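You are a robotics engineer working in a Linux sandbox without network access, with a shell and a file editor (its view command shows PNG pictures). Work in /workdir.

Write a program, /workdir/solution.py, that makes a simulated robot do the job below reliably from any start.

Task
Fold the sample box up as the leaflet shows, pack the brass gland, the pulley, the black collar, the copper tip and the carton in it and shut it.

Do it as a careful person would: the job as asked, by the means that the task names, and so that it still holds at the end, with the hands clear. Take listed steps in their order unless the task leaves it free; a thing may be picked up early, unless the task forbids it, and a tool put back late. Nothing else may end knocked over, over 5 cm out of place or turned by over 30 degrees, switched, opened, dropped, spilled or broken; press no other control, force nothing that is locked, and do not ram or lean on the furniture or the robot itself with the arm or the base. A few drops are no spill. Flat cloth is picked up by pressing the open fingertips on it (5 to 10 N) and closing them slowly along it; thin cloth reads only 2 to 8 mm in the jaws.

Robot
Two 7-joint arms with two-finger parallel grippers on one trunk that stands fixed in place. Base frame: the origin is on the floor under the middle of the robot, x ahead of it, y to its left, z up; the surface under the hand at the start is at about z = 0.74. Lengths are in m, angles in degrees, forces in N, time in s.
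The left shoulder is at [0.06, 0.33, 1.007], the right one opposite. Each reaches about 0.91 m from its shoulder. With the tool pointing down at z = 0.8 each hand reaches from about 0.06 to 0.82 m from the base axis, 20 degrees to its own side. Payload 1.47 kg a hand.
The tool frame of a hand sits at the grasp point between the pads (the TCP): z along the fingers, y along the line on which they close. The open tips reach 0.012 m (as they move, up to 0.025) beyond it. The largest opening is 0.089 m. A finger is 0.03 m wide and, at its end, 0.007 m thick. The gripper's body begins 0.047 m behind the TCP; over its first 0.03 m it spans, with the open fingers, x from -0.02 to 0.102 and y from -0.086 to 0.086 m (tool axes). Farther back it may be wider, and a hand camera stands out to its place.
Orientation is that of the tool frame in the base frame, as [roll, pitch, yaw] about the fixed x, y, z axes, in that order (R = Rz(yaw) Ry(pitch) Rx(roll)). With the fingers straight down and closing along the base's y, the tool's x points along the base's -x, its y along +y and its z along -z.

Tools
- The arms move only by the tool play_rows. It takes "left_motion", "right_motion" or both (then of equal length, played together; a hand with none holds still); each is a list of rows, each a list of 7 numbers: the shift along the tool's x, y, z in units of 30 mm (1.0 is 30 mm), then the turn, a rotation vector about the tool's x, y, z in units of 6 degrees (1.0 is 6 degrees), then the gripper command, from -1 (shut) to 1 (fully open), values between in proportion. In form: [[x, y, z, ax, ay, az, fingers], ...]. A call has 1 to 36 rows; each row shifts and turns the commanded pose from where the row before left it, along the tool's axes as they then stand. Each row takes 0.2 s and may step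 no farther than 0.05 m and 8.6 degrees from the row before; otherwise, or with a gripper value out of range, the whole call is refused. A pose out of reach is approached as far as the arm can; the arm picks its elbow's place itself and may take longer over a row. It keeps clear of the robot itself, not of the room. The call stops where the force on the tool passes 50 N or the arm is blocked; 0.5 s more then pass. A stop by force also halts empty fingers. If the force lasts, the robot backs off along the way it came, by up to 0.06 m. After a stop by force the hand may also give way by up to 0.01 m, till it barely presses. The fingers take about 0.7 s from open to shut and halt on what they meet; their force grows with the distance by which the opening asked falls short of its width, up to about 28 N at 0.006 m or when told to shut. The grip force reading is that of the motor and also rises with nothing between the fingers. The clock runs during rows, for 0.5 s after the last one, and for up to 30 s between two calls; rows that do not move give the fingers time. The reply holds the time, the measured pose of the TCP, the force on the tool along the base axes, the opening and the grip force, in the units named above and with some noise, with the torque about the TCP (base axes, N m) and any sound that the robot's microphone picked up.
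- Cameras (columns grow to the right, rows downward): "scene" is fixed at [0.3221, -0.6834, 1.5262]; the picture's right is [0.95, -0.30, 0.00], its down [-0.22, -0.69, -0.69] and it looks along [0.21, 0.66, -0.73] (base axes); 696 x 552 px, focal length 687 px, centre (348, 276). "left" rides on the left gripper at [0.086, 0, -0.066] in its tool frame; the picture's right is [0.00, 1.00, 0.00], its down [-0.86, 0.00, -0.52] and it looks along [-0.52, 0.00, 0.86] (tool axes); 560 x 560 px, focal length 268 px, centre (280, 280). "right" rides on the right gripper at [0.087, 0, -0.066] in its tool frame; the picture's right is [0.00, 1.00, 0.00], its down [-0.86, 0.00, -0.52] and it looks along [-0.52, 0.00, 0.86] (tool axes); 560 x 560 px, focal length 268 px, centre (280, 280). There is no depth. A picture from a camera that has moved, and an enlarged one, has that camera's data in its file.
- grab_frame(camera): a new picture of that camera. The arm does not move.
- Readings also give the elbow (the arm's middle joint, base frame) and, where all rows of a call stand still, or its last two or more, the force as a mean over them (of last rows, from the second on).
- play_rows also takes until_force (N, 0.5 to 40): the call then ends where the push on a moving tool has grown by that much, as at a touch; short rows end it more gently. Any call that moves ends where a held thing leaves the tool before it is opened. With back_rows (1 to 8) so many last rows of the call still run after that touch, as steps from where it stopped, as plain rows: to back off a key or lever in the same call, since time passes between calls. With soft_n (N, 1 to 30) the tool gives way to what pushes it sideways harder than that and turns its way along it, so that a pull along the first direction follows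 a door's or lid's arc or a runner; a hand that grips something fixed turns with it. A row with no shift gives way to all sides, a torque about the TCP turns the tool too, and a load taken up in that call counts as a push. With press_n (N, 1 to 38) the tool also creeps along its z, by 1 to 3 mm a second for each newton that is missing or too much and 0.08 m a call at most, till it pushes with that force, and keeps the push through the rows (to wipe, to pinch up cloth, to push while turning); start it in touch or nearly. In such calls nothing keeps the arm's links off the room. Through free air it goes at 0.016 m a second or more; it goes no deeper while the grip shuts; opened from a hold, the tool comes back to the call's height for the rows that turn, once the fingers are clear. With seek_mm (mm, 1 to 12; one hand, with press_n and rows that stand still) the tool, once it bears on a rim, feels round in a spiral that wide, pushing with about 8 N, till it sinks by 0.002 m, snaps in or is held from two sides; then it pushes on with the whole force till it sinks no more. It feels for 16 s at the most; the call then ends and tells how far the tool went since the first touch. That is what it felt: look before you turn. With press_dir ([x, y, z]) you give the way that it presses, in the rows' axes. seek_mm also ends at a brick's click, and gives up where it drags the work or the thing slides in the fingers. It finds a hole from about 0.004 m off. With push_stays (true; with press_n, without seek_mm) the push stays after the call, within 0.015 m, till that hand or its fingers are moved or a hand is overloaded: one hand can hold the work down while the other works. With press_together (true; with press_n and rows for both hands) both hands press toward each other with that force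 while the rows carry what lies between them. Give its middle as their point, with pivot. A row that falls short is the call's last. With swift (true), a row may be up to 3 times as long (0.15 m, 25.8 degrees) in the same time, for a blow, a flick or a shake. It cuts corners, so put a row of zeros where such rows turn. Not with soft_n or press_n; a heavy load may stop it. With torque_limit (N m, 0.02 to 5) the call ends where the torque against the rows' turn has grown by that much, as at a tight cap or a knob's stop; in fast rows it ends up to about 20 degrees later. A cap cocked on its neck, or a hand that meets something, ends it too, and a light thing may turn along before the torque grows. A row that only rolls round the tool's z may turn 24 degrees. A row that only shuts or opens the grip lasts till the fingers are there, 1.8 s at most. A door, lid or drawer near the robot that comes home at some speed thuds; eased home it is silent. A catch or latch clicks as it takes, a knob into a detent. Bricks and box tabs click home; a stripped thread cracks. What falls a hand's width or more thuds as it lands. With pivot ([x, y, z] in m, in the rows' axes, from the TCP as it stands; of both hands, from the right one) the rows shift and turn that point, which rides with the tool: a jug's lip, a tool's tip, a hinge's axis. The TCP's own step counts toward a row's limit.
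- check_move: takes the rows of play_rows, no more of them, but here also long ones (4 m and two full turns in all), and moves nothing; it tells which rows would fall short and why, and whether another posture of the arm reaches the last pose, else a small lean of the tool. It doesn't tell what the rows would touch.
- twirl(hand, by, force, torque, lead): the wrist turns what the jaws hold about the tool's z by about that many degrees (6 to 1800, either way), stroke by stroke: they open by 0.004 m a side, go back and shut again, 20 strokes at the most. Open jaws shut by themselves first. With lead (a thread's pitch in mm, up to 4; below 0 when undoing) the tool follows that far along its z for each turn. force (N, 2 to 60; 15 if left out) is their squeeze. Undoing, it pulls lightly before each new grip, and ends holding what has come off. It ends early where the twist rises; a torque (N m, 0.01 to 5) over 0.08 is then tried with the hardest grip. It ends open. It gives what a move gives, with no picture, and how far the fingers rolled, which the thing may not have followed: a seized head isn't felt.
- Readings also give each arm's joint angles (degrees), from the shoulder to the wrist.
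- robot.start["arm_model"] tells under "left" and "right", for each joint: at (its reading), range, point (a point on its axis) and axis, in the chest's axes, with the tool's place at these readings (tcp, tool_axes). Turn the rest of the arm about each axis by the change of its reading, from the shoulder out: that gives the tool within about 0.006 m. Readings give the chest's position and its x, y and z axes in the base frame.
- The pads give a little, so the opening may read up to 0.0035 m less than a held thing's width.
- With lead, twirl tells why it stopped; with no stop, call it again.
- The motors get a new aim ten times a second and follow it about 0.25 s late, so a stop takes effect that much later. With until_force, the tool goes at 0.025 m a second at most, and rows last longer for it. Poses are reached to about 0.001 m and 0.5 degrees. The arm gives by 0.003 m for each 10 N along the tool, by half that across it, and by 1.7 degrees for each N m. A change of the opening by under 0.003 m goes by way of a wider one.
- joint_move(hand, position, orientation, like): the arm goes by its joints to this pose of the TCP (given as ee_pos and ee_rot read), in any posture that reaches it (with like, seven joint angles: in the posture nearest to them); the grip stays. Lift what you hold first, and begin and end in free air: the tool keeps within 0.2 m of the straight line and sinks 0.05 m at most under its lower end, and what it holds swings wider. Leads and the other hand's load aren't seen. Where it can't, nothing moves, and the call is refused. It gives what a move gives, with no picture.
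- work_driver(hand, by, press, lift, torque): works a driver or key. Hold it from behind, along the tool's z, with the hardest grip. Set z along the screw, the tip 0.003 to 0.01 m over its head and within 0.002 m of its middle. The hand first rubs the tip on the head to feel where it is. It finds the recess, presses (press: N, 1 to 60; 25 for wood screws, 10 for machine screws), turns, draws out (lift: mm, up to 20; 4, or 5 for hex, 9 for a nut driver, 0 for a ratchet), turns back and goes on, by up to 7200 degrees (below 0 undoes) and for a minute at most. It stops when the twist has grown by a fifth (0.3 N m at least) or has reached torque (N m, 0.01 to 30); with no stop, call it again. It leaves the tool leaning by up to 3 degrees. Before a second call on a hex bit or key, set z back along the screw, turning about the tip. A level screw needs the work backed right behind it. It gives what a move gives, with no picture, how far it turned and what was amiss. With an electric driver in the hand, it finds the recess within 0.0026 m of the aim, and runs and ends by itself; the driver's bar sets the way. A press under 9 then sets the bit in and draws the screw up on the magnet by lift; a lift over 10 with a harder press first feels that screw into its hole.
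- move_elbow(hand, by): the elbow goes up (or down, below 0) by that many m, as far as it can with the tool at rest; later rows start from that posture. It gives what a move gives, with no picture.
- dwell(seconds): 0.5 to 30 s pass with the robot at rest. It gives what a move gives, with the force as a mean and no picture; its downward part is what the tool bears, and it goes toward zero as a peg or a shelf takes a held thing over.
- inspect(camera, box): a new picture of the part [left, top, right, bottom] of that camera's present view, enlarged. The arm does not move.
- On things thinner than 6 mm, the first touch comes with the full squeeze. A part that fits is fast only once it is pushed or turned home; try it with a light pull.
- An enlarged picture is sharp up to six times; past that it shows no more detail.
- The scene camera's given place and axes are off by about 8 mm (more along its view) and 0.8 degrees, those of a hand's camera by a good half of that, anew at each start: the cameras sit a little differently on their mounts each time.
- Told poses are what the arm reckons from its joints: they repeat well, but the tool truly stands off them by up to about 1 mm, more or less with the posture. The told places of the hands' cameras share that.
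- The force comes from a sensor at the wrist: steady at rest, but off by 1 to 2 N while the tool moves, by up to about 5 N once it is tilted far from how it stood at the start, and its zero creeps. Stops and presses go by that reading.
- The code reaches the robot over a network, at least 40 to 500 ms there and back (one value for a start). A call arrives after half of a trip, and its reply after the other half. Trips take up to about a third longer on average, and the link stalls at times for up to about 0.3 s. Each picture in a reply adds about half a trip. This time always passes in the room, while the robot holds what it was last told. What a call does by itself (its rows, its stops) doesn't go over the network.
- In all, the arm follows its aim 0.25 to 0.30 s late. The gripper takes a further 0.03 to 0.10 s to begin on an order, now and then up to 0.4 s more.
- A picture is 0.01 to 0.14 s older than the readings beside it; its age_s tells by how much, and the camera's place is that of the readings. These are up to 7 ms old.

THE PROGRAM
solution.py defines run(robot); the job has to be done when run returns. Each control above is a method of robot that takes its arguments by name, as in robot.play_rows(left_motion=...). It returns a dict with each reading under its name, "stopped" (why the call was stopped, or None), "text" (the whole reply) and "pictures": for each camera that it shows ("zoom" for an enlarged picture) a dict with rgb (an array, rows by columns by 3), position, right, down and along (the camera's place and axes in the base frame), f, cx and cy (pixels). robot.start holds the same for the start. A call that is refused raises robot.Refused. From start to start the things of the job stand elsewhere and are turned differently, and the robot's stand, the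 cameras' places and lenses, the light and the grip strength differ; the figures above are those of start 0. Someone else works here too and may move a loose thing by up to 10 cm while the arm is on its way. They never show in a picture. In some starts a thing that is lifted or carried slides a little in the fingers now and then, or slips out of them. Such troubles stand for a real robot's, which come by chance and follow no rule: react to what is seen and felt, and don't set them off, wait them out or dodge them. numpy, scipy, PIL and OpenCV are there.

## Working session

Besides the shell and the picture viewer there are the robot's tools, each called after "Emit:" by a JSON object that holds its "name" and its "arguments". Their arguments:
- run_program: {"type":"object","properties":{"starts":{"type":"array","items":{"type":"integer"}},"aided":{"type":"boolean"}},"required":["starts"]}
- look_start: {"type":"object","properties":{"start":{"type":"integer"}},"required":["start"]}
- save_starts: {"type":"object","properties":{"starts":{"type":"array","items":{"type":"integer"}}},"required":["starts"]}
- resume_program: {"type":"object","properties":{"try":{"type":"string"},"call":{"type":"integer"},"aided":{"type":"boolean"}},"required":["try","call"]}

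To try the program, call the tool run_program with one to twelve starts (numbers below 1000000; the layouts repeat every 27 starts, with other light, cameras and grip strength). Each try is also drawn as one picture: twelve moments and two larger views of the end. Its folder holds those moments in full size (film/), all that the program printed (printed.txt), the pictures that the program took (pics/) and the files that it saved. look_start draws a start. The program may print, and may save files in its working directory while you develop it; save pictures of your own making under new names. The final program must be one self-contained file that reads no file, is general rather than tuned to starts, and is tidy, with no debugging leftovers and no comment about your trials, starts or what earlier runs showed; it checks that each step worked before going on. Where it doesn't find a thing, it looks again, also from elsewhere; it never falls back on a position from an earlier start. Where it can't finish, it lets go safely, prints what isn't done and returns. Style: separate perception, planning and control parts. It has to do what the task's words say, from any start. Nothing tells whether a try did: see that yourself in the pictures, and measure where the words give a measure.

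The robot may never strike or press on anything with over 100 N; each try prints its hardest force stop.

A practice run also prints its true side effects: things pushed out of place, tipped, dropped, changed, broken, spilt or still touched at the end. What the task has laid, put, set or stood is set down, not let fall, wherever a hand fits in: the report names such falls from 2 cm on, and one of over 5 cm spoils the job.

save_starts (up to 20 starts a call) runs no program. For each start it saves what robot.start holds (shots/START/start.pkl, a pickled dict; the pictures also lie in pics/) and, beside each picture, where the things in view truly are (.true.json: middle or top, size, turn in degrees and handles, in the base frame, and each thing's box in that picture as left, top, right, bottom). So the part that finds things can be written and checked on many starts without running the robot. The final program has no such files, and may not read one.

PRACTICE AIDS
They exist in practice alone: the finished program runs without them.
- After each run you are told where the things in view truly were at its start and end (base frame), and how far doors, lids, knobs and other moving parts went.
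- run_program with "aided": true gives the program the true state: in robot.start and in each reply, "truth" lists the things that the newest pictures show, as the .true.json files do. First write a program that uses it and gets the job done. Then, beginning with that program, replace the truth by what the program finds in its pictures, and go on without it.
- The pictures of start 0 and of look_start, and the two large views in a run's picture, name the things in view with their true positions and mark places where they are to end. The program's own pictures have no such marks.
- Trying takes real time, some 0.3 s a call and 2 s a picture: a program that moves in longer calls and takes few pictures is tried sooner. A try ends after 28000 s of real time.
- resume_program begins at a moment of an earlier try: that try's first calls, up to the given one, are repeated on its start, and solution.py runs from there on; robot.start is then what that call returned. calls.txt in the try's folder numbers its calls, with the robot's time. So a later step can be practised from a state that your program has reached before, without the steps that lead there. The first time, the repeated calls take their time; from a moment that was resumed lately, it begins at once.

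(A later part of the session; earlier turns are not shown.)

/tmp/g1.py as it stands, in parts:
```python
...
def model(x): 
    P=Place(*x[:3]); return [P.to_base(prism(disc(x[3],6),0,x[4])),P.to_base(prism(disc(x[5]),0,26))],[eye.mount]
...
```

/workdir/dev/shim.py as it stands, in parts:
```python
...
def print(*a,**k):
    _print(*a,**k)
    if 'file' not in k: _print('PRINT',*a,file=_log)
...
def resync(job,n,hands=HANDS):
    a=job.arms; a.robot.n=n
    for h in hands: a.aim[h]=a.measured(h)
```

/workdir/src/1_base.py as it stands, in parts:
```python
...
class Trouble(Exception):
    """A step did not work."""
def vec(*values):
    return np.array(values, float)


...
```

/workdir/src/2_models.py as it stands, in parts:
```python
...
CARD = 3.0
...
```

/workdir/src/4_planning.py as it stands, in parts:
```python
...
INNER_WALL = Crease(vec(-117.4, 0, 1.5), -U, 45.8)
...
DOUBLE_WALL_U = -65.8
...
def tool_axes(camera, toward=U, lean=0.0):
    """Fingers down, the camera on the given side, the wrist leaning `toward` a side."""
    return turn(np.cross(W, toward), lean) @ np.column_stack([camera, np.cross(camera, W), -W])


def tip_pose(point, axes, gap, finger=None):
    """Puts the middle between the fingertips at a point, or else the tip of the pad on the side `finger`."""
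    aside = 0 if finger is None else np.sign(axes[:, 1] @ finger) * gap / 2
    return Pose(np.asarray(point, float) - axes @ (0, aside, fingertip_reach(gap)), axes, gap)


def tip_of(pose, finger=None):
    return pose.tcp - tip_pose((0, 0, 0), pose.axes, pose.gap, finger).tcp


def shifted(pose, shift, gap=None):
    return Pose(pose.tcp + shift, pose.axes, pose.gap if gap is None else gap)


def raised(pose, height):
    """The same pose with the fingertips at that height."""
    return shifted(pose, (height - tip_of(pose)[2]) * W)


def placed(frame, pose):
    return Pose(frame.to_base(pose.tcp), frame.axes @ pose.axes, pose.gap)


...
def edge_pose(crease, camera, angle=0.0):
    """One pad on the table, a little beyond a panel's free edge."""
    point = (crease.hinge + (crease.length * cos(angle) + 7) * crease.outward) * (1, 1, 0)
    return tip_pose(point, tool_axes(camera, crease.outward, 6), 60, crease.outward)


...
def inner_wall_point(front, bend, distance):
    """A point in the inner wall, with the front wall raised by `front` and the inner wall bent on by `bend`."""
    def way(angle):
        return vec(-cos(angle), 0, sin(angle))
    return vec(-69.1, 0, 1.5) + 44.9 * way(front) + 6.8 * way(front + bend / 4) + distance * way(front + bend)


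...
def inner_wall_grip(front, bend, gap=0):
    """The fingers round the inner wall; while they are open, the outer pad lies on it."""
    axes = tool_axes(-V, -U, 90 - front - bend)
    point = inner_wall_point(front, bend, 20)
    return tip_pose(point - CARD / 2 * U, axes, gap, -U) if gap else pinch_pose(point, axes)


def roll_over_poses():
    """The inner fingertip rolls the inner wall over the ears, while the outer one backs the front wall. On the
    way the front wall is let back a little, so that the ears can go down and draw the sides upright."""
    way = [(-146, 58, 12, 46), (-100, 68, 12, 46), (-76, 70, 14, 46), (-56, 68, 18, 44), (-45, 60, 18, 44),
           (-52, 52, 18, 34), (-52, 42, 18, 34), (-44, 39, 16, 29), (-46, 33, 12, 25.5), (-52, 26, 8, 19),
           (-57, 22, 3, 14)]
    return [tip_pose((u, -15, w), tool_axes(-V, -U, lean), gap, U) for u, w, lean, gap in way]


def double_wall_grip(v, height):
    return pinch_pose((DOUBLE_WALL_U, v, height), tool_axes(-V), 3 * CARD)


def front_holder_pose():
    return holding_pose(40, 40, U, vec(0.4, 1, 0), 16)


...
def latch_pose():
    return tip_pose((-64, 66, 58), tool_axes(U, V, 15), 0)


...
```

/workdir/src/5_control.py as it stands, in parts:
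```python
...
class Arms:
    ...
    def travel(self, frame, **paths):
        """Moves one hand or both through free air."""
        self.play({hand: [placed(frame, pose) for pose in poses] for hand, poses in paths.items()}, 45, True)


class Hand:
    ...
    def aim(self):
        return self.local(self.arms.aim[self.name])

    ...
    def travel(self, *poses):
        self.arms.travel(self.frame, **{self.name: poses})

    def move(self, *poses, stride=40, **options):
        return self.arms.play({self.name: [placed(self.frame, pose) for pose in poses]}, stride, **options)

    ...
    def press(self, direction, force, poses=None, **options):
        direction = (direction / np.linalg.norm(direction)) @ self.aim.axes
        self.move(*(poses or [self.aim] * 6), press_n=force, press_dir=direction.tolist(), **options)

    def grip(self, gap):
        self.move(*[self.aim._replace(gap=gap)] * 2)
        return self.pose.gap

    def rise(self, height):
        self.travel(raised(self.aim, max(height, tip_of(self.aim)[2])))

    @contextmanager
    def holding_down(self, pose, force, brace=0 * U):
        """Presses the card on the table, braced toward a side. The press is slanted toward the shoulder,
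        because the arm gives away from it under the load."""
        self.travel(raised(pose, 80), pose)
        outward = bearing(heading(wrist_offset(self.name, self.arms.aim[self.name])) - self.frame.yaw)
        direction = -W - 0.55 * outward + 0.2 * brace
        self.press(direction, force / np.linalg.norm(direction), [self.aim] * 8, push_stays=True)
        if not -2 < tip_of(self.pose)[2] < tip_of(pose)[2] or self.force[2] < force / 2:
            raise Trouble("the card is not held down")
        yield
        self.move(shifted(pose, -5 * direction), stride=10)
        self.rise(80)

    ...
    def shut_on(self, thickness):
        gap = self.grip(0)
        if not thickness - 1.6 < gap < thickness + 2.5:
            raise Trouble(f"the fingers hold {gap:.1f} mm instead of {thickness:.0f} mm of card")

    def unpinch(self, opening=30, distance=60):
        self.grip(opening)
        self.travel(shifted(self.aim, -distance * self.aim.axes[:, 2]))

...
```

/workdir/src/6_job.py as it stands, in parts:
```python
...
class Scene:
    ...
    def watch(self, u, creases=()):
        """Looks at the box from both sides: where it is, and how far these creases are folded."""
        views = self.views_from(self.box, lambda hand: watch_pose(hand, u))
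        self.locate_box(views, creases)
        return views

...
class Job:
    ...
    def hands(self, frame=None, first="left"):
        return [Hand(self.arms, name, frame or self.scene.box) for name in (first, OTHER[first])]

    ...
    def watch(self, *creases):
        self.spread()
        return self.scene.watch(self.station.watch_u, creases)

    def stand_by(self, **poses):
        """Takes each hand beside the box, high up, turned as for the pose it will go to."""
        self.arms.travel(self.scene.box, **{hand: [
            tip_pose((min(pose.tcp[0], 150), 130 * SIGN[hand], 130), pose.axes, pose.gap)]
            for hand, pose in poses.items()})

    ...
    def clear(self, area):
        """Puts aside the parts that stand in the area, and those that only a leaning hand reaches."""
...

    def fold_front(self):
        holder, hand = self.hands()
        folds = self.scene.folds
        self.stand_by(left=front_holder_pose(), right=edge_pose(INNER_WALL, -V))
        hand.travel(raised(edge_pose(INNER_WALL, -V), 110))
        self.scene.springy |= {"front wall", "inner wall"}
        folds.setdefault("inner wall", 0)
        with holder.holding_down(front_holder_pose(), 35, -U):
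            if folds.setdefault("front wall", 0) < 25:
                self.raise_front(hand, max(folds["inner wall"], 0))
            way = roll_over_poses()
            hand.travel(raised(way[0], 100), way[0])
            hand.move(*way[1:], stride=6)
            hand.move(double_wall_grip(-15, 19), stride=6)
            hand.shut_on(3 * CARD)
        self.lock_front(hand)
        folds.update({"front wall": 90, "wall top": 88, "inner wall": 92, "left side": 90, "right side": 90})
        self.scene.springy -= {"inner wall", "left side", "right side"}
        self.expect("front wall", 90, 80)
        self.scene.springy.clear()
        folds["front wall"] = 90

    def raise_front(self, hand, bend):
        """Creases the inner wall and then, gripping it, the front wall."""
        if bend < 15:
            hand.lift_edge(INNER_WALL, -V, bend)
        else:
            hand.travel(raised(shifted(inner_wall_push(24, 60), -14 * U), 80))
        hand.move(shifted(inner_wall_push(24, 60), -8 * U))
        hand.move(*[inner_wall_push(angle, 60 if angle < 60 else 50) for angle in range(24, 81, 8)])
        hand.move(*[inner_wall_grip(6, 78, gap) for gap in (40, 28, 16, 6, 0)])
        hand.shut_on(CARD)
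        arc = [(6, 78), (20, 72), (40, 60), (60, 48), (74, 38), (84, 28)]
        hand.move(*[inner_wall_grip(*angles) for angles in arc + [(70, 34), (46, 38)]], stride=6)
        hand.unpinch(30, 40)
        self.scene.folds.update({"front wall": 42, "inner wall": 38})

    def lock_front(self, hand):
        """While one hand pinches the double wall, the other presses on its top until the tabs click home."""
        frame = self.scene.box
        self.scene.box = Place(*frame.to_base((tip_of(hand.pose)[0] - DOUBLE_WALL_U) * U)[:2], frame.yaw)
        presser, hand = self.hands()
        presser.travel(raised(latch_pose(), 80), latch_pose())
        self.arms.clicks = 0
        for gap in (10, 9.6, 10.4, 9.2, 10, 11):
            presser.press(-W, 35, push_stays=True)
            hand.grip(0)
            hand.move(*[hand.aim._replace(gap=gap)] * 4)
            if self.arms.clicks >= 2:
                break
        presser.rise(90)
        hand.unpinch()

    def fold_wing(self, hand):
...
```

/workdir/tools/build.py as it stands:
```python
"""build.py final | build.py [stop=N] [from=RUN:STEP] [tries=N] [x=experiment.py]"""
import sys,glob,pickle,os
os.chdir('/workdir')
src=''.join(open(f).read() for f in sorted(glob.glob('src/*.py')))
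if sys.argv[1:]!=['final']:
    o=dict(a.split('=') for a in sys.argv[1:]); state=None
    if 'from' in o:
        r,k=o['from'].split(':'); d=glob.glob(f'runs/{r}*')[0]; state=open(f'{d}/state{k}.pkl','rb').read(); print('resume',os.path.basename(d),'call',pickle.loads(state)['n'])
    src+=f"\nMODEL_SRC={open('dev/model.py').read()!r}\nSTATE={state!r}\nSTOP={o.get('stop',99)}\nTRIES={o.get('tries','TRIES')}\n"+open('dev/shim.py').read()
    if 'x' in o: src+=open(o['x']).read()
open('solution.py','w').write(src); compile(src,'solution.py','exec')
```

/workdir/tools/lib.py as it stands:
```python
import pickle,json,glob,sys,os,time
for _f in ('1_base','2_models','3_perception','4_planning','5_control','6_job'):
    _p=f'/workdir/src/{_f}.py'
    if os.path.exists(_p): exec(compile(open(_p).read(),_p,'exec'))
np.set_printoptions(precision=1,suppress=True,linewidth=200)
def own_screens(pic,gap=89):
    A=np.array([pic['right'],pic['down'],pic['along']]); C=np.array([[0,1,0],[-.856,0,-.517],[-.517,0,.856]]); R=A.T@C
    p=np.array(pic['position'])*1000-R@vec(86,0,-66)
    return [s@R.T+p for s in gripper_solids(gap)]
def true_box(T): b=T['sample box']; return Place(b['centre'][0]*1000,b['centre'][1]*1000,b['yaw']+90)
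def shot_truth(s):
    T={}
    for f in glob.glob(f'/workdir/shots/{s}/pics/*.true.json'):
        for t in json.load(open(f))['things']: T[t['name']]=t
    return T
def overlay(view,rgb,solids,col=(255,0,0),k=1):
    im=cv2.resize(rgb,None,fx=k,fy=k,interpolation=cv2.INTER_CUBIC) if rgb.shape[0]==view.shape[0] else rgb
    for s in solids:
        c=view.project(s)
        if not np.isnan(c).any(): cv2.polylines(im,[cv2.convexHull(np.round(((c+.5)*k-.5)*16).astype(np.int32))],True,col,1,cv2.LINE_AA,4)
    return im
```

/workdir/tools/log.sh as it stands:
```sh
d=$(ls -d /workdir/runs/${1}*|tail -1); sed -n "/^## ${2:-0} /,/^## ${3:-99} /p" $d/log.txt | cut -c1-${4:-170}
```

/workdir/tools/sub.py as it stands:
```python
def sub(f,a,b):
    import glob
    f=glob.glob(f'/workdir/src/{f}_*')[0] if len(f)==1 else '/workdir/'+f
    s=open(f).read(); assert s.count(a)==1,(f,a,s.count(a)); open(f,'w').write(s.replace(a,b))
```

Emit:
{"name": "resume_program", "arguments": {"try": "052_start11", "call": 162, "aided": true}}

```text
start 11: the program ran to its end; ended at 307 s after 12 calls; force stops 0; side effects: sample box is still touched; sample box front is still touched; sample box inner is still touched; picture: runs/054_start11/film.png
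truly, at the start (base frame, m): sample box middle [0.503, 0.021, 0.741], turned -101.0 degrees; brass gland middle [0.526, 0.219, 0.753], turned -54.0 degrees; sample box inside top [0.505, 0.021, 0.743], turned -101.0 degrees; pulley middle [0.592, 0.441, 0.75], turned -177.0 degrees; black collar middle [0.609, 0.279, 0.749], turned 46.0 degrees; copper tip middle [0.416, -0.266, 0.755], turned 46.0 degrees; carton middle [0.558, -0.275, 0.751], turned 36.0 degrees; sample box right side middle [0.483, -0.086, 0.741], turned to 0.0 degrees (shut 90.0, open 0.0); sample box right front ear middle [0.39, -0.069, 0.741], turned to -0.0 degrees (shut 90.0, open 0.0); sample box right back ear middle [0.572, -0.103, 0.741], turned to 0.0 degrees (shut 90.0, open 0.0); sample box left front ear middle [0.43, 0.146, 0.741], turned to -0.0 degrees (shut 90.0, open 0.0); sample box left side middle [0.523, 0.128, 0.741], turned to 0.0 degrees (shut 90.0, open 0.0); sample box front wall middle [0.413, 0.038, 0.741], turned to -0.0 degrees (shut 90.0, open 0.0); sample box wall top middle [0.387, 0.043, 0.741], turned to -0.0 degrees (shut 90.0, open 0.0); sample box inner wall middle [0.362, 0.047, 0.741], turned to 0.0 degrees (shut 90.0, open 0.0); sample box back wall middle [0.593, 0.004, 0.741], turned to -0.0 degrees (shut 90.0, open 0.0)
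truly, at the end (base frame, m): sample box middle [0.479, 0.02, 0.741], turned -91.0 degrees; sample box inside top [0.481, 0.02, 0.743], turned -91.0 degrees; black collar middle [0.609, 0.279, 0.749], turned 46.0 degrees; copper tip middle [0.416, -0.266, 0.755], turned 46.0 degrees; carton middle [0.558, -0.275, 0.751], turned 36.0 degrees; sample box wall top middle [0.413, 0.021, 0.789], turned to 45.4 degrees (shut 90.0, open 0.0); sample box inner wall middle [0.419, 0.021, 0.769], turned to 124.6 degrees (shut 90.0, open 0.0); sample box front wall middle [0.41, 0.021, 0.764], turned to 90.6 degrees (shut 90.0, open 0.0); sample box left back ear middle [0.545, 0.081, 0.765], turned to 93.0 degrees (shut 90.0, open 0.0); sample box right front ear middle [0.412, -0.038, 0.765], turned to 89.9 degrees (shut 90.0, open 0.0); sample box left side middle [0.481, 0.107, 0.764], turned to 87.1 degrees (shut 90.0, open 0.0); sample box left front ear middle [0.415, 0.08, 0.765], turned to 89.9 degrees (shut 90.0, open 0.0); sample box back wall middle [0.571, 0.018, 0.741], turned to 0.3 degrees (shut 90.0, open 0.0); sample box right side middle [0.478, -0.068, 0.764], turned to 87.1 degrees (shut 90.0, open 0.0); sample box right back ear middle [0.543, -0.044, 0.765], turned to 93.0 degrees (shut 90.0, open 0.0); sample box lid middle [0.658, 0.016, 0.742], turned to -0.2 degrees (shut 90.0, open 0.0)
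truly, parts that move: sample box right side turns from 90 (shut) to 0 (open) degrees: 0 at the start, 0 to 87.1 on the way, 87.1 at the end; sample box right front ear turns from 90 (shut) to 0 (open) degrees: -0 at the start, -0 to 103.4 on the way, 89.9 at the end; sample box right back ear turns from 90 (shut) to 0 (open) degrees: 0 at the start, 0 to 93 on the way, 93 at the end; sample box left front ear turns from 90 (shut) to 0 (open) degrees: -0 at the start, -0 to 102.3 on the way, 89.9 at the end; sample box left side turns from 90 (shut) to 0 (open) degrees: 0 at the start, 0 to 87.1 on the way, 87.1 at the end; sample box front wall turns from 90 (shut) to 0 (open) degrees: -0 at the start, -0 to 92.2 on the way, 90.6 at the end; sample box wall top turns from 90 (shut) to 0 (open) degrees: -0 at the start, -0 to 45.4 on the way, 45.4 at the end; sample box inner wall turns from 90 (shut) to 0 (open) degrees: 0 at the start, 0 to 126.3 on the way, 124.6 at the end
the fingers hold 13.0 mm instead of 9 mm of card
```

```bash
cd /workdir && cut -c1-150 runs/054*/log.txt
```

```text
163 293s R(-122,-15,64)g46.1   lbe=93 iw=47 wt=7 ls=76 fw=56 rfe=94 lfe=93 rbe=93 rs=76 box(-0,-0;0.5)  
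164 294s R(-98,-15,65)g46.1   iw=50 fw=71 box(-1,-0;0.5)  
165 296s R(-77,-15,62)g46.1 F(-1,-1,1)   fw=86 box(-1,-0;0.5)  
166 297s R(-66,-14,55)g46.4 F(-2,-0,3)   wt=10 iw=60 fw=91 box(-1,-0;0.5)  
167 298s R(-65,-14,51)g33.8 F(1,-1,6)   wt=13 iw=75 fw=86 box(-1,-0;0.5)  
168 299s R(-62,-14,46)g35.3 F(3,-3,12)   iw=82 fw=89 ls=79 rfe=100 lfe=98 rs=79 box(-1,-0;0.3)  
169 301s R(-55,-14,45)g31.3 F(-2,-5,17)   fw=92 ls=81 rfe=103 lfe=102 rs=81 box(-1,-0;0.3)  
170 302s R(-55,-14,45)g29.2 F(-8,-10,29)   iw=86 box(-1,-0;0.3)  
171 303s R(-56,-14,45)g26.3 F(-9,-12,37)   wt=10 iw=92 lfe=100 box(-1,-0;0.3)  
172 304s R(-57,-14,45)g24.5 F(-8,-14,44)   wt=8 iw=98 ls=83 rfe=100 rs=83 box(-1,1;0.3)  
173 306s R(-63,-13,27)g15.8 F(-1,-2,13)   wt=33 iw=126 fw=90 rfe=90 ls=87 lfe=90 rs=87 box(-1,1;0.3)  
174 307s R(-65,-13,24)g13.0 F(-2,-1,10)   wt=44 box(-1,1;0.3)  
PRINT the fingers hold 13.0 mm instead of 9 mm of card
```

```bash
cd /workdir && cat > dev/x2.py <<'E'
def experiment(job):
    resync(job,162); holder,hand=job.hands(); job.arms.aim['right']=placed(job.scene.box,roll_over_poses()[0])
    P=lambda u,w,lean,gap: tip_pose((u, -15, w), tool_axes(-V, -U, lean), gap, U)
    try:
        hand.move(*[P(*a) for a in [(-100,68,12,46), (-76,70,14,46), (-52,70,18,46)]],stride=6)
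        hand.move(P(-38,62,18,46),stride=6)
        hand.move(P(-46,56,18,44),stride=3)
        hand.move(P(-56,52,18,40),stride=3)
        hand.move(P(-58,46,18,38),stride=3)
        hand.move(P(-58,40,18,36),stride=3)
        hand.move(P(-56,34,18,34),stride=3)
        hand.move(P(-48,32,14,29),stride=3)
        hand.move(P(-50,27,10,22),stride=3)
        hand.move(P(-57,20,3,14),stride=3)
        hand.move(double_wall_grip(-15,14),stride=3)
        hand.shut_on(9); holder.rise(80); job.lock_front(hand); print(job.arms.clicks)
    except Trouble as t: print(t)
E
python3 tools/build.py tries=1 from=051:6 x=dev/x2.py
```

```text
resume 051_start11 call 140
```

Emit:
{"name": "resume_program", "arguments": {"try": "052_start11", "call": 162, "aided": true}}

```text
start 11: the program ran to its end; ended at 347 s after 35 calls; force stops 0; side effects: sample box front is still touched; sample box roll is still touched; sample box inner is still touched; picture: runs/055_start11/film.png
truly, at the start (base frame, m): sample box middle [0.503, 0.021, 0.741], turned -101.0 degrees; brass gland middle [0.526, 0.219, 0.753], turned -54.0 degrees; sample box inside top [0.505, 0.021, 0.743], turned -101.0 degrees; pulley middle [0.592, 0.441, 0.75], turned -177.0 degrees; black collar middle [0.609, 0.279, 0.749], turned 46.0 degrees; copper tip middle [0.416, -0.266, 0.755], turned 46.0 degrees; carton middle [0.558, -0.275, 0.751], turned 36.0 degrees; sample box right side middle [0.483, -0.086, 0.741], turned to 0.0 degrees (shut 90.0, open 0.0); sample box right front ear middle [0.39, -0.069, 0.741], turned to -0.0 degrees (shut 90.0, open 0.0); sample box right back ear middle [0.572, -0.103, 0.741], turned to 0.0 degrees (shut 90.0, open 0.0); sample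 box left front ear middle [0.43, 0.146, 0.741], turned to -0.0 degrees (shut 90.0, open 0.0); sample box left side middle [0.523, 0.128, 0.741], turned to 0.0 degrees (shut 90.0, open 0.0); sample box front wall middle [0.413, 0.038, 0.741], turned to -0.0 degrees (shut 90.0, open 0.0); sample box wall top middle [0.387, 0.043, 0.741], turned to -0.0 degrees (shut 90.0, open 0.0); sample box inner wall middle [0.362, 0.047, 0.741], turned to 0.0 degrees (shut 90.0, open 0.0); sample box back wall middle [0.593, 0.004, 0.741], turned to -0.0 degrees (shut 90.0, open 0.0)
truly, at the end (base frame, m): sample box middle [0.469, 0.017, 0.781], turned -92.0 degrees; brass gland middle [0.512, 0.253, 0.753], turned -55.0 degrees; sample box inside top [0.471, 0.017, 0.782], turned -92.0 degrees; pulley middle [0.592, 0.441, 0.75], turned -177.0 degrees; black collar middle [0.609, 0.279, 0.749], turned 46.0 degrees; copper tip middle [0.416, -0.266, 0.755], turned 46.0 degrees; carton middle [0.558, -0.275, 0.751], turned 36.0 degrees; sample box wall top middle [0.404, 0.032, 0.832], turned to 42.3 degrees (shut 90.0, open 0.0); sample box inner wall middle [0.42, 0.028, 0.817], turned to 99.3 degrees (shut 90.0, open 0.0); sample box front wall middle [0.401, 0.026, 0.808], turned to 87.1 degrees (shut 90.0, open 0.0); sample box right front ear middle [0.404, -0.031, 0.824], turned to 89.3 degrees (shut 90.0, open 0.0); sample box left front ear middle [0.407, 0.083, 0.794], turned to 89.3 degrees (shut 90.0, open 0.0); sample box left side middle [0.473, 0.107, 0.78], turned to 86.5 degrees (shut 90.0, open 0.0); sample box right side middle [0.469, -0.063, 0.825], turned to 86.5 degrees (shut 90.0, open 0.0); sample box right back ear middle [0.534, -0.041, 0.815],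 turned to 92.4 degrees (shut 90.0, open 0.0); sample box left back ear middle [0.537, 0.08, 0.783], turned to 92.2 degrees (shut 90.0, open 0.0)
truly, parts that move: sample box right side turns from 90 (shut) to 0 (open) degrees: 0 at the start, 0 to 87.9 on the way, 86.5 at the end; sample box right front ear turns from 90 (shut) to 0 (open) degrees: -0 at the start, -0 to 94.9 on the way, 89.3 at the end; sample box right back ear turns from 90 (shut) to 0 (open) degrees: 0 at the start, 0 to 93 on the way, 92.4 at the end; sample box left front ear turns from 90 (shut) to 0 (open) degrees: -0 at the start, -0 to 95 on the way, 89.3 at the end; sample box left side turns from 90 (shut) to 0 (open) degrees: 0 at the start, 0 to 87.9 on the way, 86.5 at the end; sample box front wall turns from 90 (shut) to 0 (open) degrees: -0 at the start, -0 to 91.6 on the way, 87.1 at the end; sample box wall top turns from 90 (shut) to 0 (open) degrees: -0 at the start, -0 to 61.5 on the way, 42.3 at the end; sample box inner wall turns from 90 (shut) to 0 (open) degrees: 0 at the start, 0 to 127.7 on the way, 99.3 at the end
0
```

```bash
cd /workdir && cut -c1-150 runs/055*/log.txt
```

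```text
163 294s R(-74,-15,63)g46.1   lbe=93 iw=50 wt=8 ls=76 fw=87 rfe=94 lfe=93 rbe=93 rs=76 box(-1,-0;0.5)  
164 296s R(-60,-15,56)g46.4 F(-2,1,2)   iw=59 wt=10 fw=92 lfe=95 box(-1,-0;0.5)  
165 297s R(-65,-15,52)g46.8 F(0,-0,4)   iw=69 fw=89 rfe=92 lfe=92 box(-1,-0;0.5)  
166 298s R(-72,-14,50)g42.5 F(2,-0,6)   wt=13 iw=78 fw=82 rfe=87 lfe=87 box(-1,-0;0.5)  
167 300s R(-70,-14,48)g39.2 F(5,-1,11)   iw=82 ls=78 rs=78 box(-1,-0;0.3)  
168 301s R(-70,-14,44)g39.2 F(3,-2,13)   iw=91 ls=80 rs=80 box(-1,-0;0.3)  
169 303s R(-68,-14,34)g35.3 F(5,-0,6)   iw=114 fw=87 ls=85 rfe=89 lfe=89 rs=85 box(-1,-0;0.3)  
170 304s R(-60,-15,30)g29.9 F(1,-0,4)   iw=118 box(-1,-0;0.2)  
171 306s R(-60,-15,28)g22.7 F(0,-1,6)   iw=128 fw=90 box(-1,-0;0.2)  
172 307s R(-62,-15,25)g18.7 F(-2,-4,12)   wt=27 iw=126 box(-1,-0;0.2)  
173 308s R(-64,-15,23)g14.8 F(-5,-7,21)   wt=38 ls=87 rs=87 box(-1,-0;0.2)  
174 310s R(-67,-15,20)g9.4 F(-6,-5,16)   wt=56 iw=122 box(-1,-0;0.2)  
175 312s L(23,44,57)g0.0   wt=59 iw=120 box(1,2;0.2)  
176 314s L(-52,67,76)g0.0 F(16,1,17)    box(-8,11;3.2 tilt2)  !!CLEAR 1
177 316s L(-50,66,67)g0.0 F(-3,1,14)  P35 wt=61 bw=-2 box(-8,9;2.9 tilt2)  !!CLEAR 0
178 317s R(-73,-12,12)g9.4 F(-10,6,0)   iw=118 box(-8,8;2.6 tilt2)  !!CLEAR 4
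179 319s R(-75,-17,8)g13.0 F(-10,-2,-5)   iw=122 wt=53 bw=0 box(-11,3;1.6 tilt2)  !!CLEAR 3
180 320s L(-62,65,6)g0.0 F(-16,-3,6)  P35 iw=120 wt=60 box(-8,12;8.8 tilt4)  !!CLEAR 3
181 322s R(-70,-16,12)g13.3 F(-3,-1,-1)    box(-8,12;8.5 tilt4)  !!CLEAR 6
182 324s R(-70,-16,12)g13.3 F(-3,-0,-0)    box(-8,12;8.6 tilt4)  !!CLEAR 6
183 325s L(-60,65,5)g0.0 F(-20,-2,17)  P35  box(-8,12;8.5 tilt4)  
184 327s R(-69,-16,12)g13.3 F(-3,-1,-1)    box(-8,12;8.5 tilt4)  !!CLEAR 5
185 328s R(-69,-16,12)g13.3 F(-3,1,-2)    box(-7,12;8.5 tilt4)  !!CLEAR 5
186 330s L(-60,65,5)g0.0 F(-19,-2,18)  P35  box(-7,12;8.5 tilt4)  
187 331s R(-69,-16,12)g13.3 F(-3,-0,-0)    box(-7,12;8.2 tilt4)  !!CLEAR 6
188 333s R(-69,-16,12)g13.3 F(-3,-0,-1)    box(-7,12;8.2 tilt4)  !!CLEAR 6
189 335s L(-59,65,5)g0.0 F(-18,-2,18)  P35  box(-7,12;8.2 tilt4)  
190 336s R(-69,-15,12)g13.0 F(-3,-1,-1)    box(-7,12;8.2 tilt4)  !!CLEAR 6
191 338s R(-68,-15,12)g13.3 F(-3,-0,-1)    box(-7,12;8.3 tilt4)  !!CLEAR 6
192 340s L(-59,65,5)g0.0 F(-18,-3,17)  P35  box(-6,12;8.3 tilt4)  
193 341s R(-68,-15,12)g13.0 F(-3,-0,-0)    box(-6,12;8.3 tilt5)  !!CLEAR 6
194 342s R(-68,-15,12)g13.7 F(-3,-0,-1)    box(-6,12;8.2 tilt4)  !!CLEAR 6
195 344s L(-66,69,79)g0.0 F(-15,4,-19)   wt=54 box(-0,2;-0.3 tilt2)  !!CLEAR 3
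196 346s R(-64,-17,14)g30.2 F(-0,-6,2)   iw=104 wt=45 fw=88 box(-7,3;-0.6)  !!CLEAR 4
197 347s R(-66,-15,74)g31.0 F(1,-2,-1)   wt=42 iw=99 box(-12,-2;-0.2 tilt15)  !!CLEAR 5
PRINT 0
```

```bash
cd /workdir && sed -n '/^def run/,$p' runs/034*/solution.py | cut -c1-190; cut -c1-140 runs/034*/printed.txt | head -16; cat dev/model.py | head -60; grep -n "^def tool" -A5 dev/lib0.py dev/prim.py
```

```text
def run(robot):
    b=Bot(robot); b.both=True; h='right'
    b.cmd[h]=(*b.meas(h),10.5); b.cmd['left']=(*b.meas('left'),0)
    o=G(b,'left',[b.rel('left',(0,0,0))]*7,press_n=25,press_dir=tdir(b,'left',-UP),push_stays=True)
    for g in (7,4,0):
        o=G(b,h,[b.rel(h,(0,0,0),g)]*4); print(o['right_gripper_force'])
    o=G(b,'left',[b.rel('left',(0,0,0))]*7,press_n=35,press_dir=tdir(b,'left',-UP),push_stays=True)
    for g in (10,0):
        o=G(b,h,[b.rel(h,(0,0,0),g)]*4); print(o['right_gripper_force'])
    print(o['text'])
    G(b,'left',b.rel('left',(0,0,30)));G(b,'left',b.rel('left',(0,100,10)))
    G(b,h,[b.rel(h,(0,0,0),30)]*3); up(b,h,90)
    b.snap('scene','g2',(-40,0,30),260)
1 t190 L tip[-64.2  64.8  63.7] F[-0.9  2.6 24.8] g0.0 R tip[-65.5   1.   15.7] F[-1.3 -1.  -0.2] g10.8  wt=70 iw=108 fw=90 lfe=90 ls=88 rs=
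2 t192 L tip[-64.2  64.8  63.7] F[-0.9  2.5 24.8] g0.0 R tip[-65.8   1.   15.7] F[-0.3 -0.4 -0.3] g10.4  wt=69 iw=109 fw=90 lfe=90 ls=88 rs=
8.9
3 t193 L tip[-63.9  64.7  63.5] F[-0.9  2.4 24.5] g0.0 R tip[-65.9   1.   15.8] F[-2.5 -0.5 -0.3] g9.4  wt=72 iw=108 fw=90 lfe=90 ls=88 rs=8
16.3
4 t195 L tip[-63.9  64.6  63.5] F[-0.5  2.3 24.5] g0.0 R tip[-65.8   0.9  15.8] F[-2.6 -0.4 -0.3] g9.4  wt=72 iw=108 fw=90 lfe=90 ls=88 rs=8
27.7
5 t197 L tip[-63.6  64.8  63.4] F[-2.5  4.4 34.8] g0.0 R tip[-65.6   0.8  15.7] F[-1.9 -0.5 -0.4] g9.4  wt=73 iw=107 fw=90 lfe=90 ls=88 rs=8
6 t198 L tip[-63.   64.8  61.7] F[-0.   3.5 34. ] g0.0 R tip[-65.7   1.4  15.8] F[-0.1 -0.2 -0.4] g10.1  wt=87 iw=93 fw=90 lfe=90 ls=89 rs=8
0.0
7 t200 L tip[-63.   64.7  61.6] F[-0.1  3.  33.7] g0.0 R tip[-65.5   1.2  15.8] F[-1.9 -0.2 -0.4] g9.7  wt=88 iw=93 fw=90 lfe=90 ls=89 rs=89
27.8
time_s: 200.1
left_ee_pos: [0.4755, 0.1204, 0.8073]
left_ee_rot: [-179.2, -76.5, -102.6]
left_ft_force: [0.5, 3.0, 33.7]
import numpy as np, cv2, itertools
from scipy.spatial import cKDTree, ConvexHull
def reach(gap): return 59.1+55*np.sqrt(1-((gap/2-9)/55)**2)+61-150
def boxv(x,y,z): return np.array(list(itertools.product(x,y,z)),float)
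def gripper(g):
    """convex parts in the tool frame"""
    t=reach(g); P={}
    for s in(-1,1):
        h=g/2
        P[f'fing{s}']=np.vstack([boxv((-15,15),(s*h,s*(h+6)),(t,t-42)),boxv((-11,11),(s*h,s*(h+13)),(t-9,)),boxv((-11,11),(s*(h+4),s*(h+44)),(t-58,t-70))])
        P[f'kn{s}']=np.vstack([boxv((-14,14),(s*(h+4),s*(h+42)),(t-58,t-70)),boxv((-14,14),(s*14,s*48),(-78,-98))])
    P['body']=np.vstack([boxv((-22,22),(-47,47),(-47,)),boxv((-30,30),(-50,50),(-100,)),boxv((-38,38),(-42,42),(-150,))])
    P['back']=boxv((-52,-28),(-16,16),(-80,-122))
    P['cam']=boxv((72,104),(-14,14),(-60,-93))
    P['strut']=np.vstack([boxv((80,90),(-6,6),(-80,-88)),boxv((28,),(-6,6),(-100,-118))])
    P['wrist']=boxv((-42,42),(-42,42),(-150,-290))
    return P
_cloud={}
def cloud(g):
    g=round(g/4)*4
    if g not in _cloud:
        pts=[]
        for v in gripper(g).values():
            for tri in v[ConvexHull(v,qhull_options='QJ').simplices]:
                n=int(max(np.linalg.norm(tri-np.roll(tri,1,0),axis=1))/6)+1
                i,j=np.meshgrid(np.arange(n+1),np.arange(n+1)); m=i+j<=n
                pts.append(tri[0]+np.outer(i[m]/n,tri[1]-tri[0])+np.outer(j[m]/n,tri[2]-tri[0]))
        p=np.vstack(pts); p=p[np.unique(np.round(p/4).astype(int),axis=0,return_index=True)[1]]
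        _cloud[g]=(p,cKDTree(p))
    return _cloud[g]
def clearance(a,b):
    if np.linalg.norm(a[0]-b[0])>420: return 99
    p=(cloud(a[2])[0]@a[1].T+a[0]-b[0])@b[1]
    return min(99,cloud(b[2])[1].query(p,distance_upper_bound=40)[0].min())
def edges(v):
    H=ConvexHull(v,qhull_options='QJ'); E=set()
    for i,s in enumerate(H.simplices):
        for j,nb in enumerate(H.neighbors[i]):
            if H.equations[i,:3]@H.equations[nb,:3]<0.999: E.add(tuple(sorted(np.delete(s,j))))
    return E
def project(pic,P):
    d=P-np.asarray(pic['position'])*1000; z=d@np.asarray(pic['along'])
    return np.stack([pic['cx']+pic['f']*(d@np.asarray(pic['right']))/z, pic['cy']+pic['f']*(d@np.asarray(pic['down']))/z],-1)
def draw(im,pic,parts,p,R,col=(255,0,0),off=(0,0)):
    for v in parts.values():
        q=project(pic,v@R.T+p)+off
        for a,b in edges(v): cv2.line(im,tuple(int(x) for x in q[a]),tuple(int(x) for x in q[b]),col,1,cv2.LINE_AA)
dev/prim.py:3:def tool(ydir,lean=None,deg=0):
dev/prim.py-4-    """fingers down, tool y along ydir, top leaning deg toward lean"""
dev/prim.py-5-    y=V(*ydir); z=-UP; R=np.column_stack([np.cross(y,z),y,z])
dev/prim.py-6-    if deg: 
dev/prim.py-7-        ax=np.cross(UP,V(*lean)); R=Rot.from_rotvec(ax/np.linalg.norm(ax)*np.radians(deg)).as_matrix()@R
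dev/prim.py-8-    return R
```

```bash
cd /workdir && cat > /tmp/c1.py <<'E'
exec(open('/workdir/tools/lib.py').read())
M={}; exec(open('/workdir/dev/model.py').read(),M); C=M['clearance']
for vr in (-15,-30):
  R=double_wall_grip(vr,17)._replace(gap=9.4)
  for cam,n in ((U,'U'),(-U,'-U')):
    print(vr,n,[(l,round(C(tip_pose((-65,60,52),tool_axes(cam,V,l),0),R))) for l in (15,25,30,35,40,45)])
print('arc',[round(C(front_holder_pose(),inner_wall_grip(*a))) for a in ((74,38),(84,28),(90,30))])
print('roll',[round(C(front_holder_pose(),p)) for p in roll_over_poses()])
E
python3 /tmp/c1.py
```

```text
-15 U [(15, 1), (25, 8), (30, 14), (35, 20), (40, 26), (45, 32)]
-15 -U [(15, 1), (25, 8), (30, 14), (35, 20), (40, 26), (45, 32)]
-30 U [(15, 11), (25, 23), (30, 29), (35, 35), (40, 99), (45, 99)]
-30 -U [(15, 11), (25, 23), (30, 29), (35, 35), (40, 99), (45, 99)]
arc [5, 4, 0]
roll [99, 99, 99, 99, 99, 99, 99, 99, 99, 99, 99]
```

```bash
cd /workdir && python3 - <<'E'
exec(open('/workdir/tools/sub.py').read())
sub('4','''    way = [(-146, 58, 12, 46), (-100, 68, 12, 46), (-76, 70, 14, 46), (-56, 68, 18, 44), (-45, 60, 18, 44),
           (-52, 52, 18, 34), (-52, 42, 18, 34), (-44, 39, 16, 29), (-46, 33, 12, 25.5), (-52, 26, 8, 19),
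           (-57, 22, 3, 14)]''','''    way = [(-146, 58, 12, 46), (-100, 68, 12, 46), (-76, 70, 14, 46), (-52, 70, 18, 46), (-38, 62, 18, 46),
           (-46, 56, 18, 44), (-58, 52, 18, 40), (-61, 46, 18, 38), (-61, 40, 18, 36), (-57, 34, 18, 34),
           (-48, 32, 14, 29), (-50, 27, 10, 22), (-57, 20, 3, 14)]''')
sub('4','return tip_pose((-64, 66, 58), tool_axes(U, V, 15), 0)','return tip_pose((DOUBLE_WALL_U, 60, 62), tool_axes(U, V, 35), 0)')
sub('4','return vec(-69.1, 0, 1.5) + 44.9','return vec(-69.1, -15, 1.5) + 44.9')
s=open('/workdir/src/6_job.py').read()
a=s.index('    def fold_front(self):'); b=s.index('    def raise_front(')
s=s[:a]+'''    def fold_front(self):
        holder, hand = self.hands()
        folds = self.scene.folds
        self.stand_by(left=front_holder_pose(), right=edge_pose(INNER_WALL, -V))
        hand.travel(raised(edge_pose(INNER_WALL, -V), 110))
        self.scene.springy |= {"front wall", "inner wall"}
        folds.setdefault("inner wall", 0)
        self.arms.clicks = 0
        try:
            with holder.holding_down(front_holder_pose(), 40, -U):
                if folds.setdefault("front wall", 0) < 25:
                    self.raise_front(hand, max(folds["inner wall"], 0))
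                way = roll_over_poses()
                hand.travel(raised(way[0], 100), way[0])
                hand.move(*way[1:5], stride=6)
                hand.move(*way[5:], double_wall_grip(-15, 15), stride=2.5)
                hand.shut_on(3 * CARD)
            folds.update({"front wall": 88, "wall top": 45, "inner wall": 100, "left side": 87, "right side": 87})
            self.lock_front(hand)
        finally:
            hand.unpinch(76)
        folds.update({"front wall": 90, "wall top": 88, "inner wall": 92, "left side": 90, "right side": 90})
        self.scene.springy.clear()
        self.watch()

'''+s[b:]
open('/workdir/src/6_job.py','w').write(s)
sub('6','''        self.arms.clicks = 0
        for gap in (10, 9.6, 10.4, 9.2, 10, 11):
            presser.press(-W, 35, push_stays=True)
            hand.grip(0)
            hand.move(*[hand.aim._replace(gap=gap)] * 4)
            if self.arms.clicks >= 2:
                break
        presser.rise(90)
        hand.unpinch()
''','''''')
sub('6','''        presser.travel(raised(latch_pose(), 80), latch_pose())
''','''        with presser.holding_down(latch_pose(), 35, height=48):
            for gap in (10, 9.6, 10.4, 9.2, 10, 11):
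                hand.grip(0)
                hand.move(*[hand.aim._replace(gap=gap)] * 4)
                if self.arms.clicks >= 2:
                    return
        raise Trouble("the tabs do not click into their slots")
''')
sub('5','def holding_down(self, pose, force, brace=0 * U):','def holding_down(self, pose, force, brace=0 * U, height=CARD):')
sub('5','if not -2 < tip_of(self.pose)[2] < tip_of(pose)[2] or','if not height - 5 < tip_of(self.pose)[2] < tip_of(pose)[2] or')
sub('5','''        self.travel(raised(pose, 80), pose)
        outward''','''        self.travel(raised(pose, 85), pose)
        outward''')
sub('5','''        self.move(shifted(pose, -5 * direction), stride=10)
        self.rise(80)''','''        self.move(shifted(pose, -5 * direction), stride=10)
        self.rise(85)''')
E
python3 tools/build.py tries=1 from=051:6
```

```text
resume 051_start11 call 140
```

Emit:
{"name": "resume_program", "arguments": {"try": "051_start11", "call": 140, "aided": true}}

```text
start 11: the program ran to its end; ended at 644 s after 211 calls; force stops 0; side effects: none; picture: runs/056_start11/film.png
truly, at the start (base frame, m): sample box middle [0.503, 0.021, 0.741], turned -101.0 degrees; brass gland middle [0.526, 0.219, 0.753], turned -54.0 degrees; sample box inside top [0.505, 0.021, 0.743], turned -101.0 degrees; pulley middle [0.592, 0.441, 0.75], turned -177.0 degrees; black collar middle [0.609, 0.279, 0.749], turned 46.0 degrees; copper tip middle [0.416, -0.266, 0.755], turned 46.0 degrees; carton middle [0.558, -0.275, 0.751], turned 36.0 degrees; sample box right side middle [0.483, -0.086, 0.741], turned to 0.0 degrees (shut 90.0, open 0.0); sample box right front ear middle [0.39, -0.069, 0.741], turned to -0.0 degrees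 (shut 90.0, open 0.0); sample box right back ear middle [0.572, -0.103, 0.741], turned to 0.0 degrees (shut 90.0, open 0.0); sample box left front ear middle [0.43, 0.146, 0.741], turned to -0.0 degrees (shut 90.0, open 0.0); sample box left side middle [0.523, 0.128, 0.741], turned to 0.0 degrees (shut 90.0, open 0.0); sample box front wall middle [0.413, 0.038, 0.741], turned to -0.0 degrees (shut 90.0, open 0.0); sample box wall top middle [0.387, 0.043, 0.741], turned to -0.0 degrees (shut 90.0, open 0.0); sample box inner wall middle [0.362, 0.047, 0.741], turned to 0.0 degrees (shut 90.0, open 0.0); sample box back wall middle [0.593, 0.004, 0.741], turned to -0.0 degrees (shut 90.0, open 0.0)
truly, at the end (base frame, m): sample box middle [0.369, 0.018, 0.741], turned -90.0 degrees; brass gland middle [0.512, 0.253, 0.753], turned -55.0 degrees; sample box inside top [0.37, 0.018, 0.743], turned -90.0 degrees; pulley middle [0.341, -0.001, 0.753], turned 162.0 degrees; black collar middle [0.366, -0.038, 0.752], turned -31.0 degrees; copper tip middle [0.416, -0.266, 0.755], turned 46.0 degrees; carton middle [0.394, 0.05, 0.754], turned -27.0 degrees; sample box left side middle [0.368, 0.105, 0.764], turned to 88.8 degrees (shut 90.0, open 0.0); sample box left front ear middle [0.302, 0.076, 0.765], turned to 89.6 degrees (shut 90.0, open 0.0); sample box right side middle [0.369, -0.068, 0.764], turned to 91.7 degrees (shut 90.0, open 0.0); sample box left back ear middle [0.433, 0.08, 0.764], turned to 92.7 degrees (shut 90.0, open 0.0); sample box left lid wing middle [0.529, 0.102, 0.807], turned to 87.9 degrees (shut 90.0, open 0.0); sample box wall top middle [0.303, 0.018, 0.787], turned to 82.9 degrees (shut 90.0, open 0.0); sample box right back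 ear middle [0.433, -0.042, 0.763], turned to 92.8 degrees (shut 90.0, open 0.0); sample box right lid wing middle [0.533, -0.076, 0.802], turned to 38.7 degrees (shut 90.0, open 0.0); sample box inner wall middle [0.306, 0.018, 0.765], turned to 96.1 degrees (shut 90.0, open 0.0)
truly, parts that move: sample box right side turns from 90 (shut) to 0 (open) degrees: 0 at the start, 0 to 91.7 on the way, 91.7 at the end; sample box right front ear turns from 90 (shut) to 0 (open) degrees: -0 at the start, -0 to 103.5 on the way, 89.6 at the end; sample box right back ear turns from 90 (shut) to 0 (open) degrees: 0 at the start, 0 to 93.1 on the way, 92.8 at the end; sample box left front ear turns from 90 (shut) to 0 (open) degrees: -0 at the start, -0 to 103.7 on the way, 89.6 at the end; sample box left side turns from 90 (shut) to 0 (open) degrees: 0 at the start, 0 to 88.9 on the way, 88.8 at the end; sample box front wall turns from 90 (shut) to 0 (open) degrees: -0 at the start, -0.2 to 93.4 on the way, 89.4 at the end; sample box wall top turns from 90 (shut) to 0 (open) degrees: -0 at the start, -0 to 85.7 on the way, 82.9 at the end; sample box inner wall turns from 90 (shut) to 0 (open) degrees: 0 at the start, 0 to 125.1 on the way, 96.1 at the end
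pack the black collar: the black collar is not seen in the box
FAILED at 15 pack the black collar
```

```bash
cd /workdir && sh tools/log.sh 056 6 7 150 | sed -n '5p;17,45p';  sh tools/log.sh 056 7 99 150 | grep -E '^##|FIT|PRINT|CLEAR'
```

```text
144 257s L(37,41,3)g0.0 F(9,-2,29)  P32  box(1,-1;-0.4)  
156 276s R(-101,-14,43)g50.0 F(-3,0,1)   iw=57 wt=17 fw=9 box(-1,-0;0.3)  
157 278s R(-124,-14,30)g3.2 F(-4,1,2)   iw=69 wt=13 fw=2 box(-1,-0;0.3)  
158 279s R(-124,-14,30)g3.2 F(-4,1,2)    box(-1,-0;0.3)  
159 285s R(-109,-14,61)g3.2 F(-8,-3,7)   iw=38 wt=8 fw=41 box(-1,-0;0.5)  
160 287s R(-109,-14,61)g29.9   iw=36 wt=6 fw=36 box(-1,-0;0.5)  
161 288s R(-110,-15,99)g29.9    box(-1,-0;0.5)  
162 290s R(-169,-15,53)g46.4    box(-1,-0;0.5)  
163 294s R(-60,-15,55)g46.4 F(-2,1,2)   wt=12 iw=56 fw=93 rfe=104 lfe=104 box(-1,-0;0.5)  
164 301s R(-63,-15,23)g15.1 F(-4,-6,18)   wt=38 iw=125 fw=90 rfe=90 ls=87 lfe=90 rs=87 box(-1,-0;0.5)  
165 303s R(-67,-15,20)g9.4 F(-6,-4,14)   wt=56 iw=123 box(-1,-0;0.5)  
166 304s L(35,42,4)g0.0 F(-1,1,5)   wt=59 iw=121 box(-0,-0;0.2)  
167 306s L(35,41,85)g0.0    box(-0,-0;0.3)  
168 307s L(-66,60,62)g0.0    box(0,1;0.3)  
169 310s L(-71,61,51)g0.0 F(3,-2,33)  P30 wt=61 iw=119 box(0,1;0.3 tilt1)  
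170 311s R(-66,-14,19)g9.4 F(-3,-1,11)    box(0,1;0.3 tilt1)  
171 313s R(-65,-14,19)g10.4   wt=70 iw=108 box(0,1;0.3)  
172 314s R(-65,-14,19)g9.4 F(-1,0,1)   wt=73 box(0,1;0.4 tilt1)  
173 315s R(-66,-14,19)g10.4   wt=86 iw=94 ls=89 rs=89 box(0,1;0.6 tilt2)  heard: click, click 
174 317s L(-66,61,61)g0.0    box(0,1;0.4)  
175 318s L(-66,60,86)g0.0    box(-1,1;0.4)  
176 319s R(-65,-13,28)g76.0    box(-1,1;0.4)  
177 321s R(-66,-15,83)g76.0    box(-1,1;0.4)  
178 323s L(-66,115,136)g0.0 R(-66,-130,135)g76.0    box(-1,1;0.4)  
179 328s L(30,149,128)g87.5 R(30,-150,126)g85.3    box(-1,1;0.4)  
   FIT True n489 a1.00 [479.9  20.7  -0.9] {}  box(0,-1;-0.1)
## 7 pull the box nearer (resume at call 181)
## 7 pull the box nearer (resume at call 181)
   FIT True n289 a0.93 [369.7  19.3   0.2] {}  box(0,-0;-0.2)
## 8 crease the left wing (resume at call 192)
   FIT True n279 a0.88 [369.5  19.3  -0. ] {'left wing': 90}  box(0,-0;0.0)
## 9 crease the right wing (resume at call 217)
   FIT True n273 a0.87 [368.8  19.    0.2] {'left wing': 90, 'right wing': 90}  box(0,0;-0.2)
## 10 crease the flap (resume at call 242)
   FIT True n263 a0.85 [368.4  18.4   0.3] {'left wing': 90, 'right wing': 90, 'flap': 53}  box(1,-0;-0.3)
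## 11 raise the back wall (resume at call 266)
   FIT False n177 a0.35 [368.4  18.4   0.3] {'left wing': 90, 'right wing': 90, 'flap': 53, 'back wall': 31}  box(-0,-0;-0.1)
   FIT False n127 a0.44 [368.4  18.4   0.3] {'left wing': 90, 'right wing': 90, 'flap': 53, 'back wall': 31}  box(-0,-0;-0.1)
   FIT True n986 a0.88 [367.3  18.1   0.5] {'left wing': 86, 'right wing': 36, 'flap': 52, 'back wall': 27}  box(1,-0;-0.3)
## 12 set the box ready for packing (resume at call 292)
   FIT True n182 a0.59 [367.6  19.4   0.1] {'left wing': 90, 'right wing': 46, 'flap': 52, 'back wall': 32}  box(0,-1;0.1)
## 13 pack the pulley (resume at call 296)
## 14 pack the carton (resume at call 311)
## 15 pack the black collar (resume at call 326)
PRINT pack the black collar: the black collar is not seen in the box
   FIT True n183 a0.53 [367.9  19.6   0.1] {'left wing': 90, 'right wing': 46, 'flap': 52, 'back wall': 31}  box(1,-2;0.0)
PRINT FAILED at 15 pack the black collar
```

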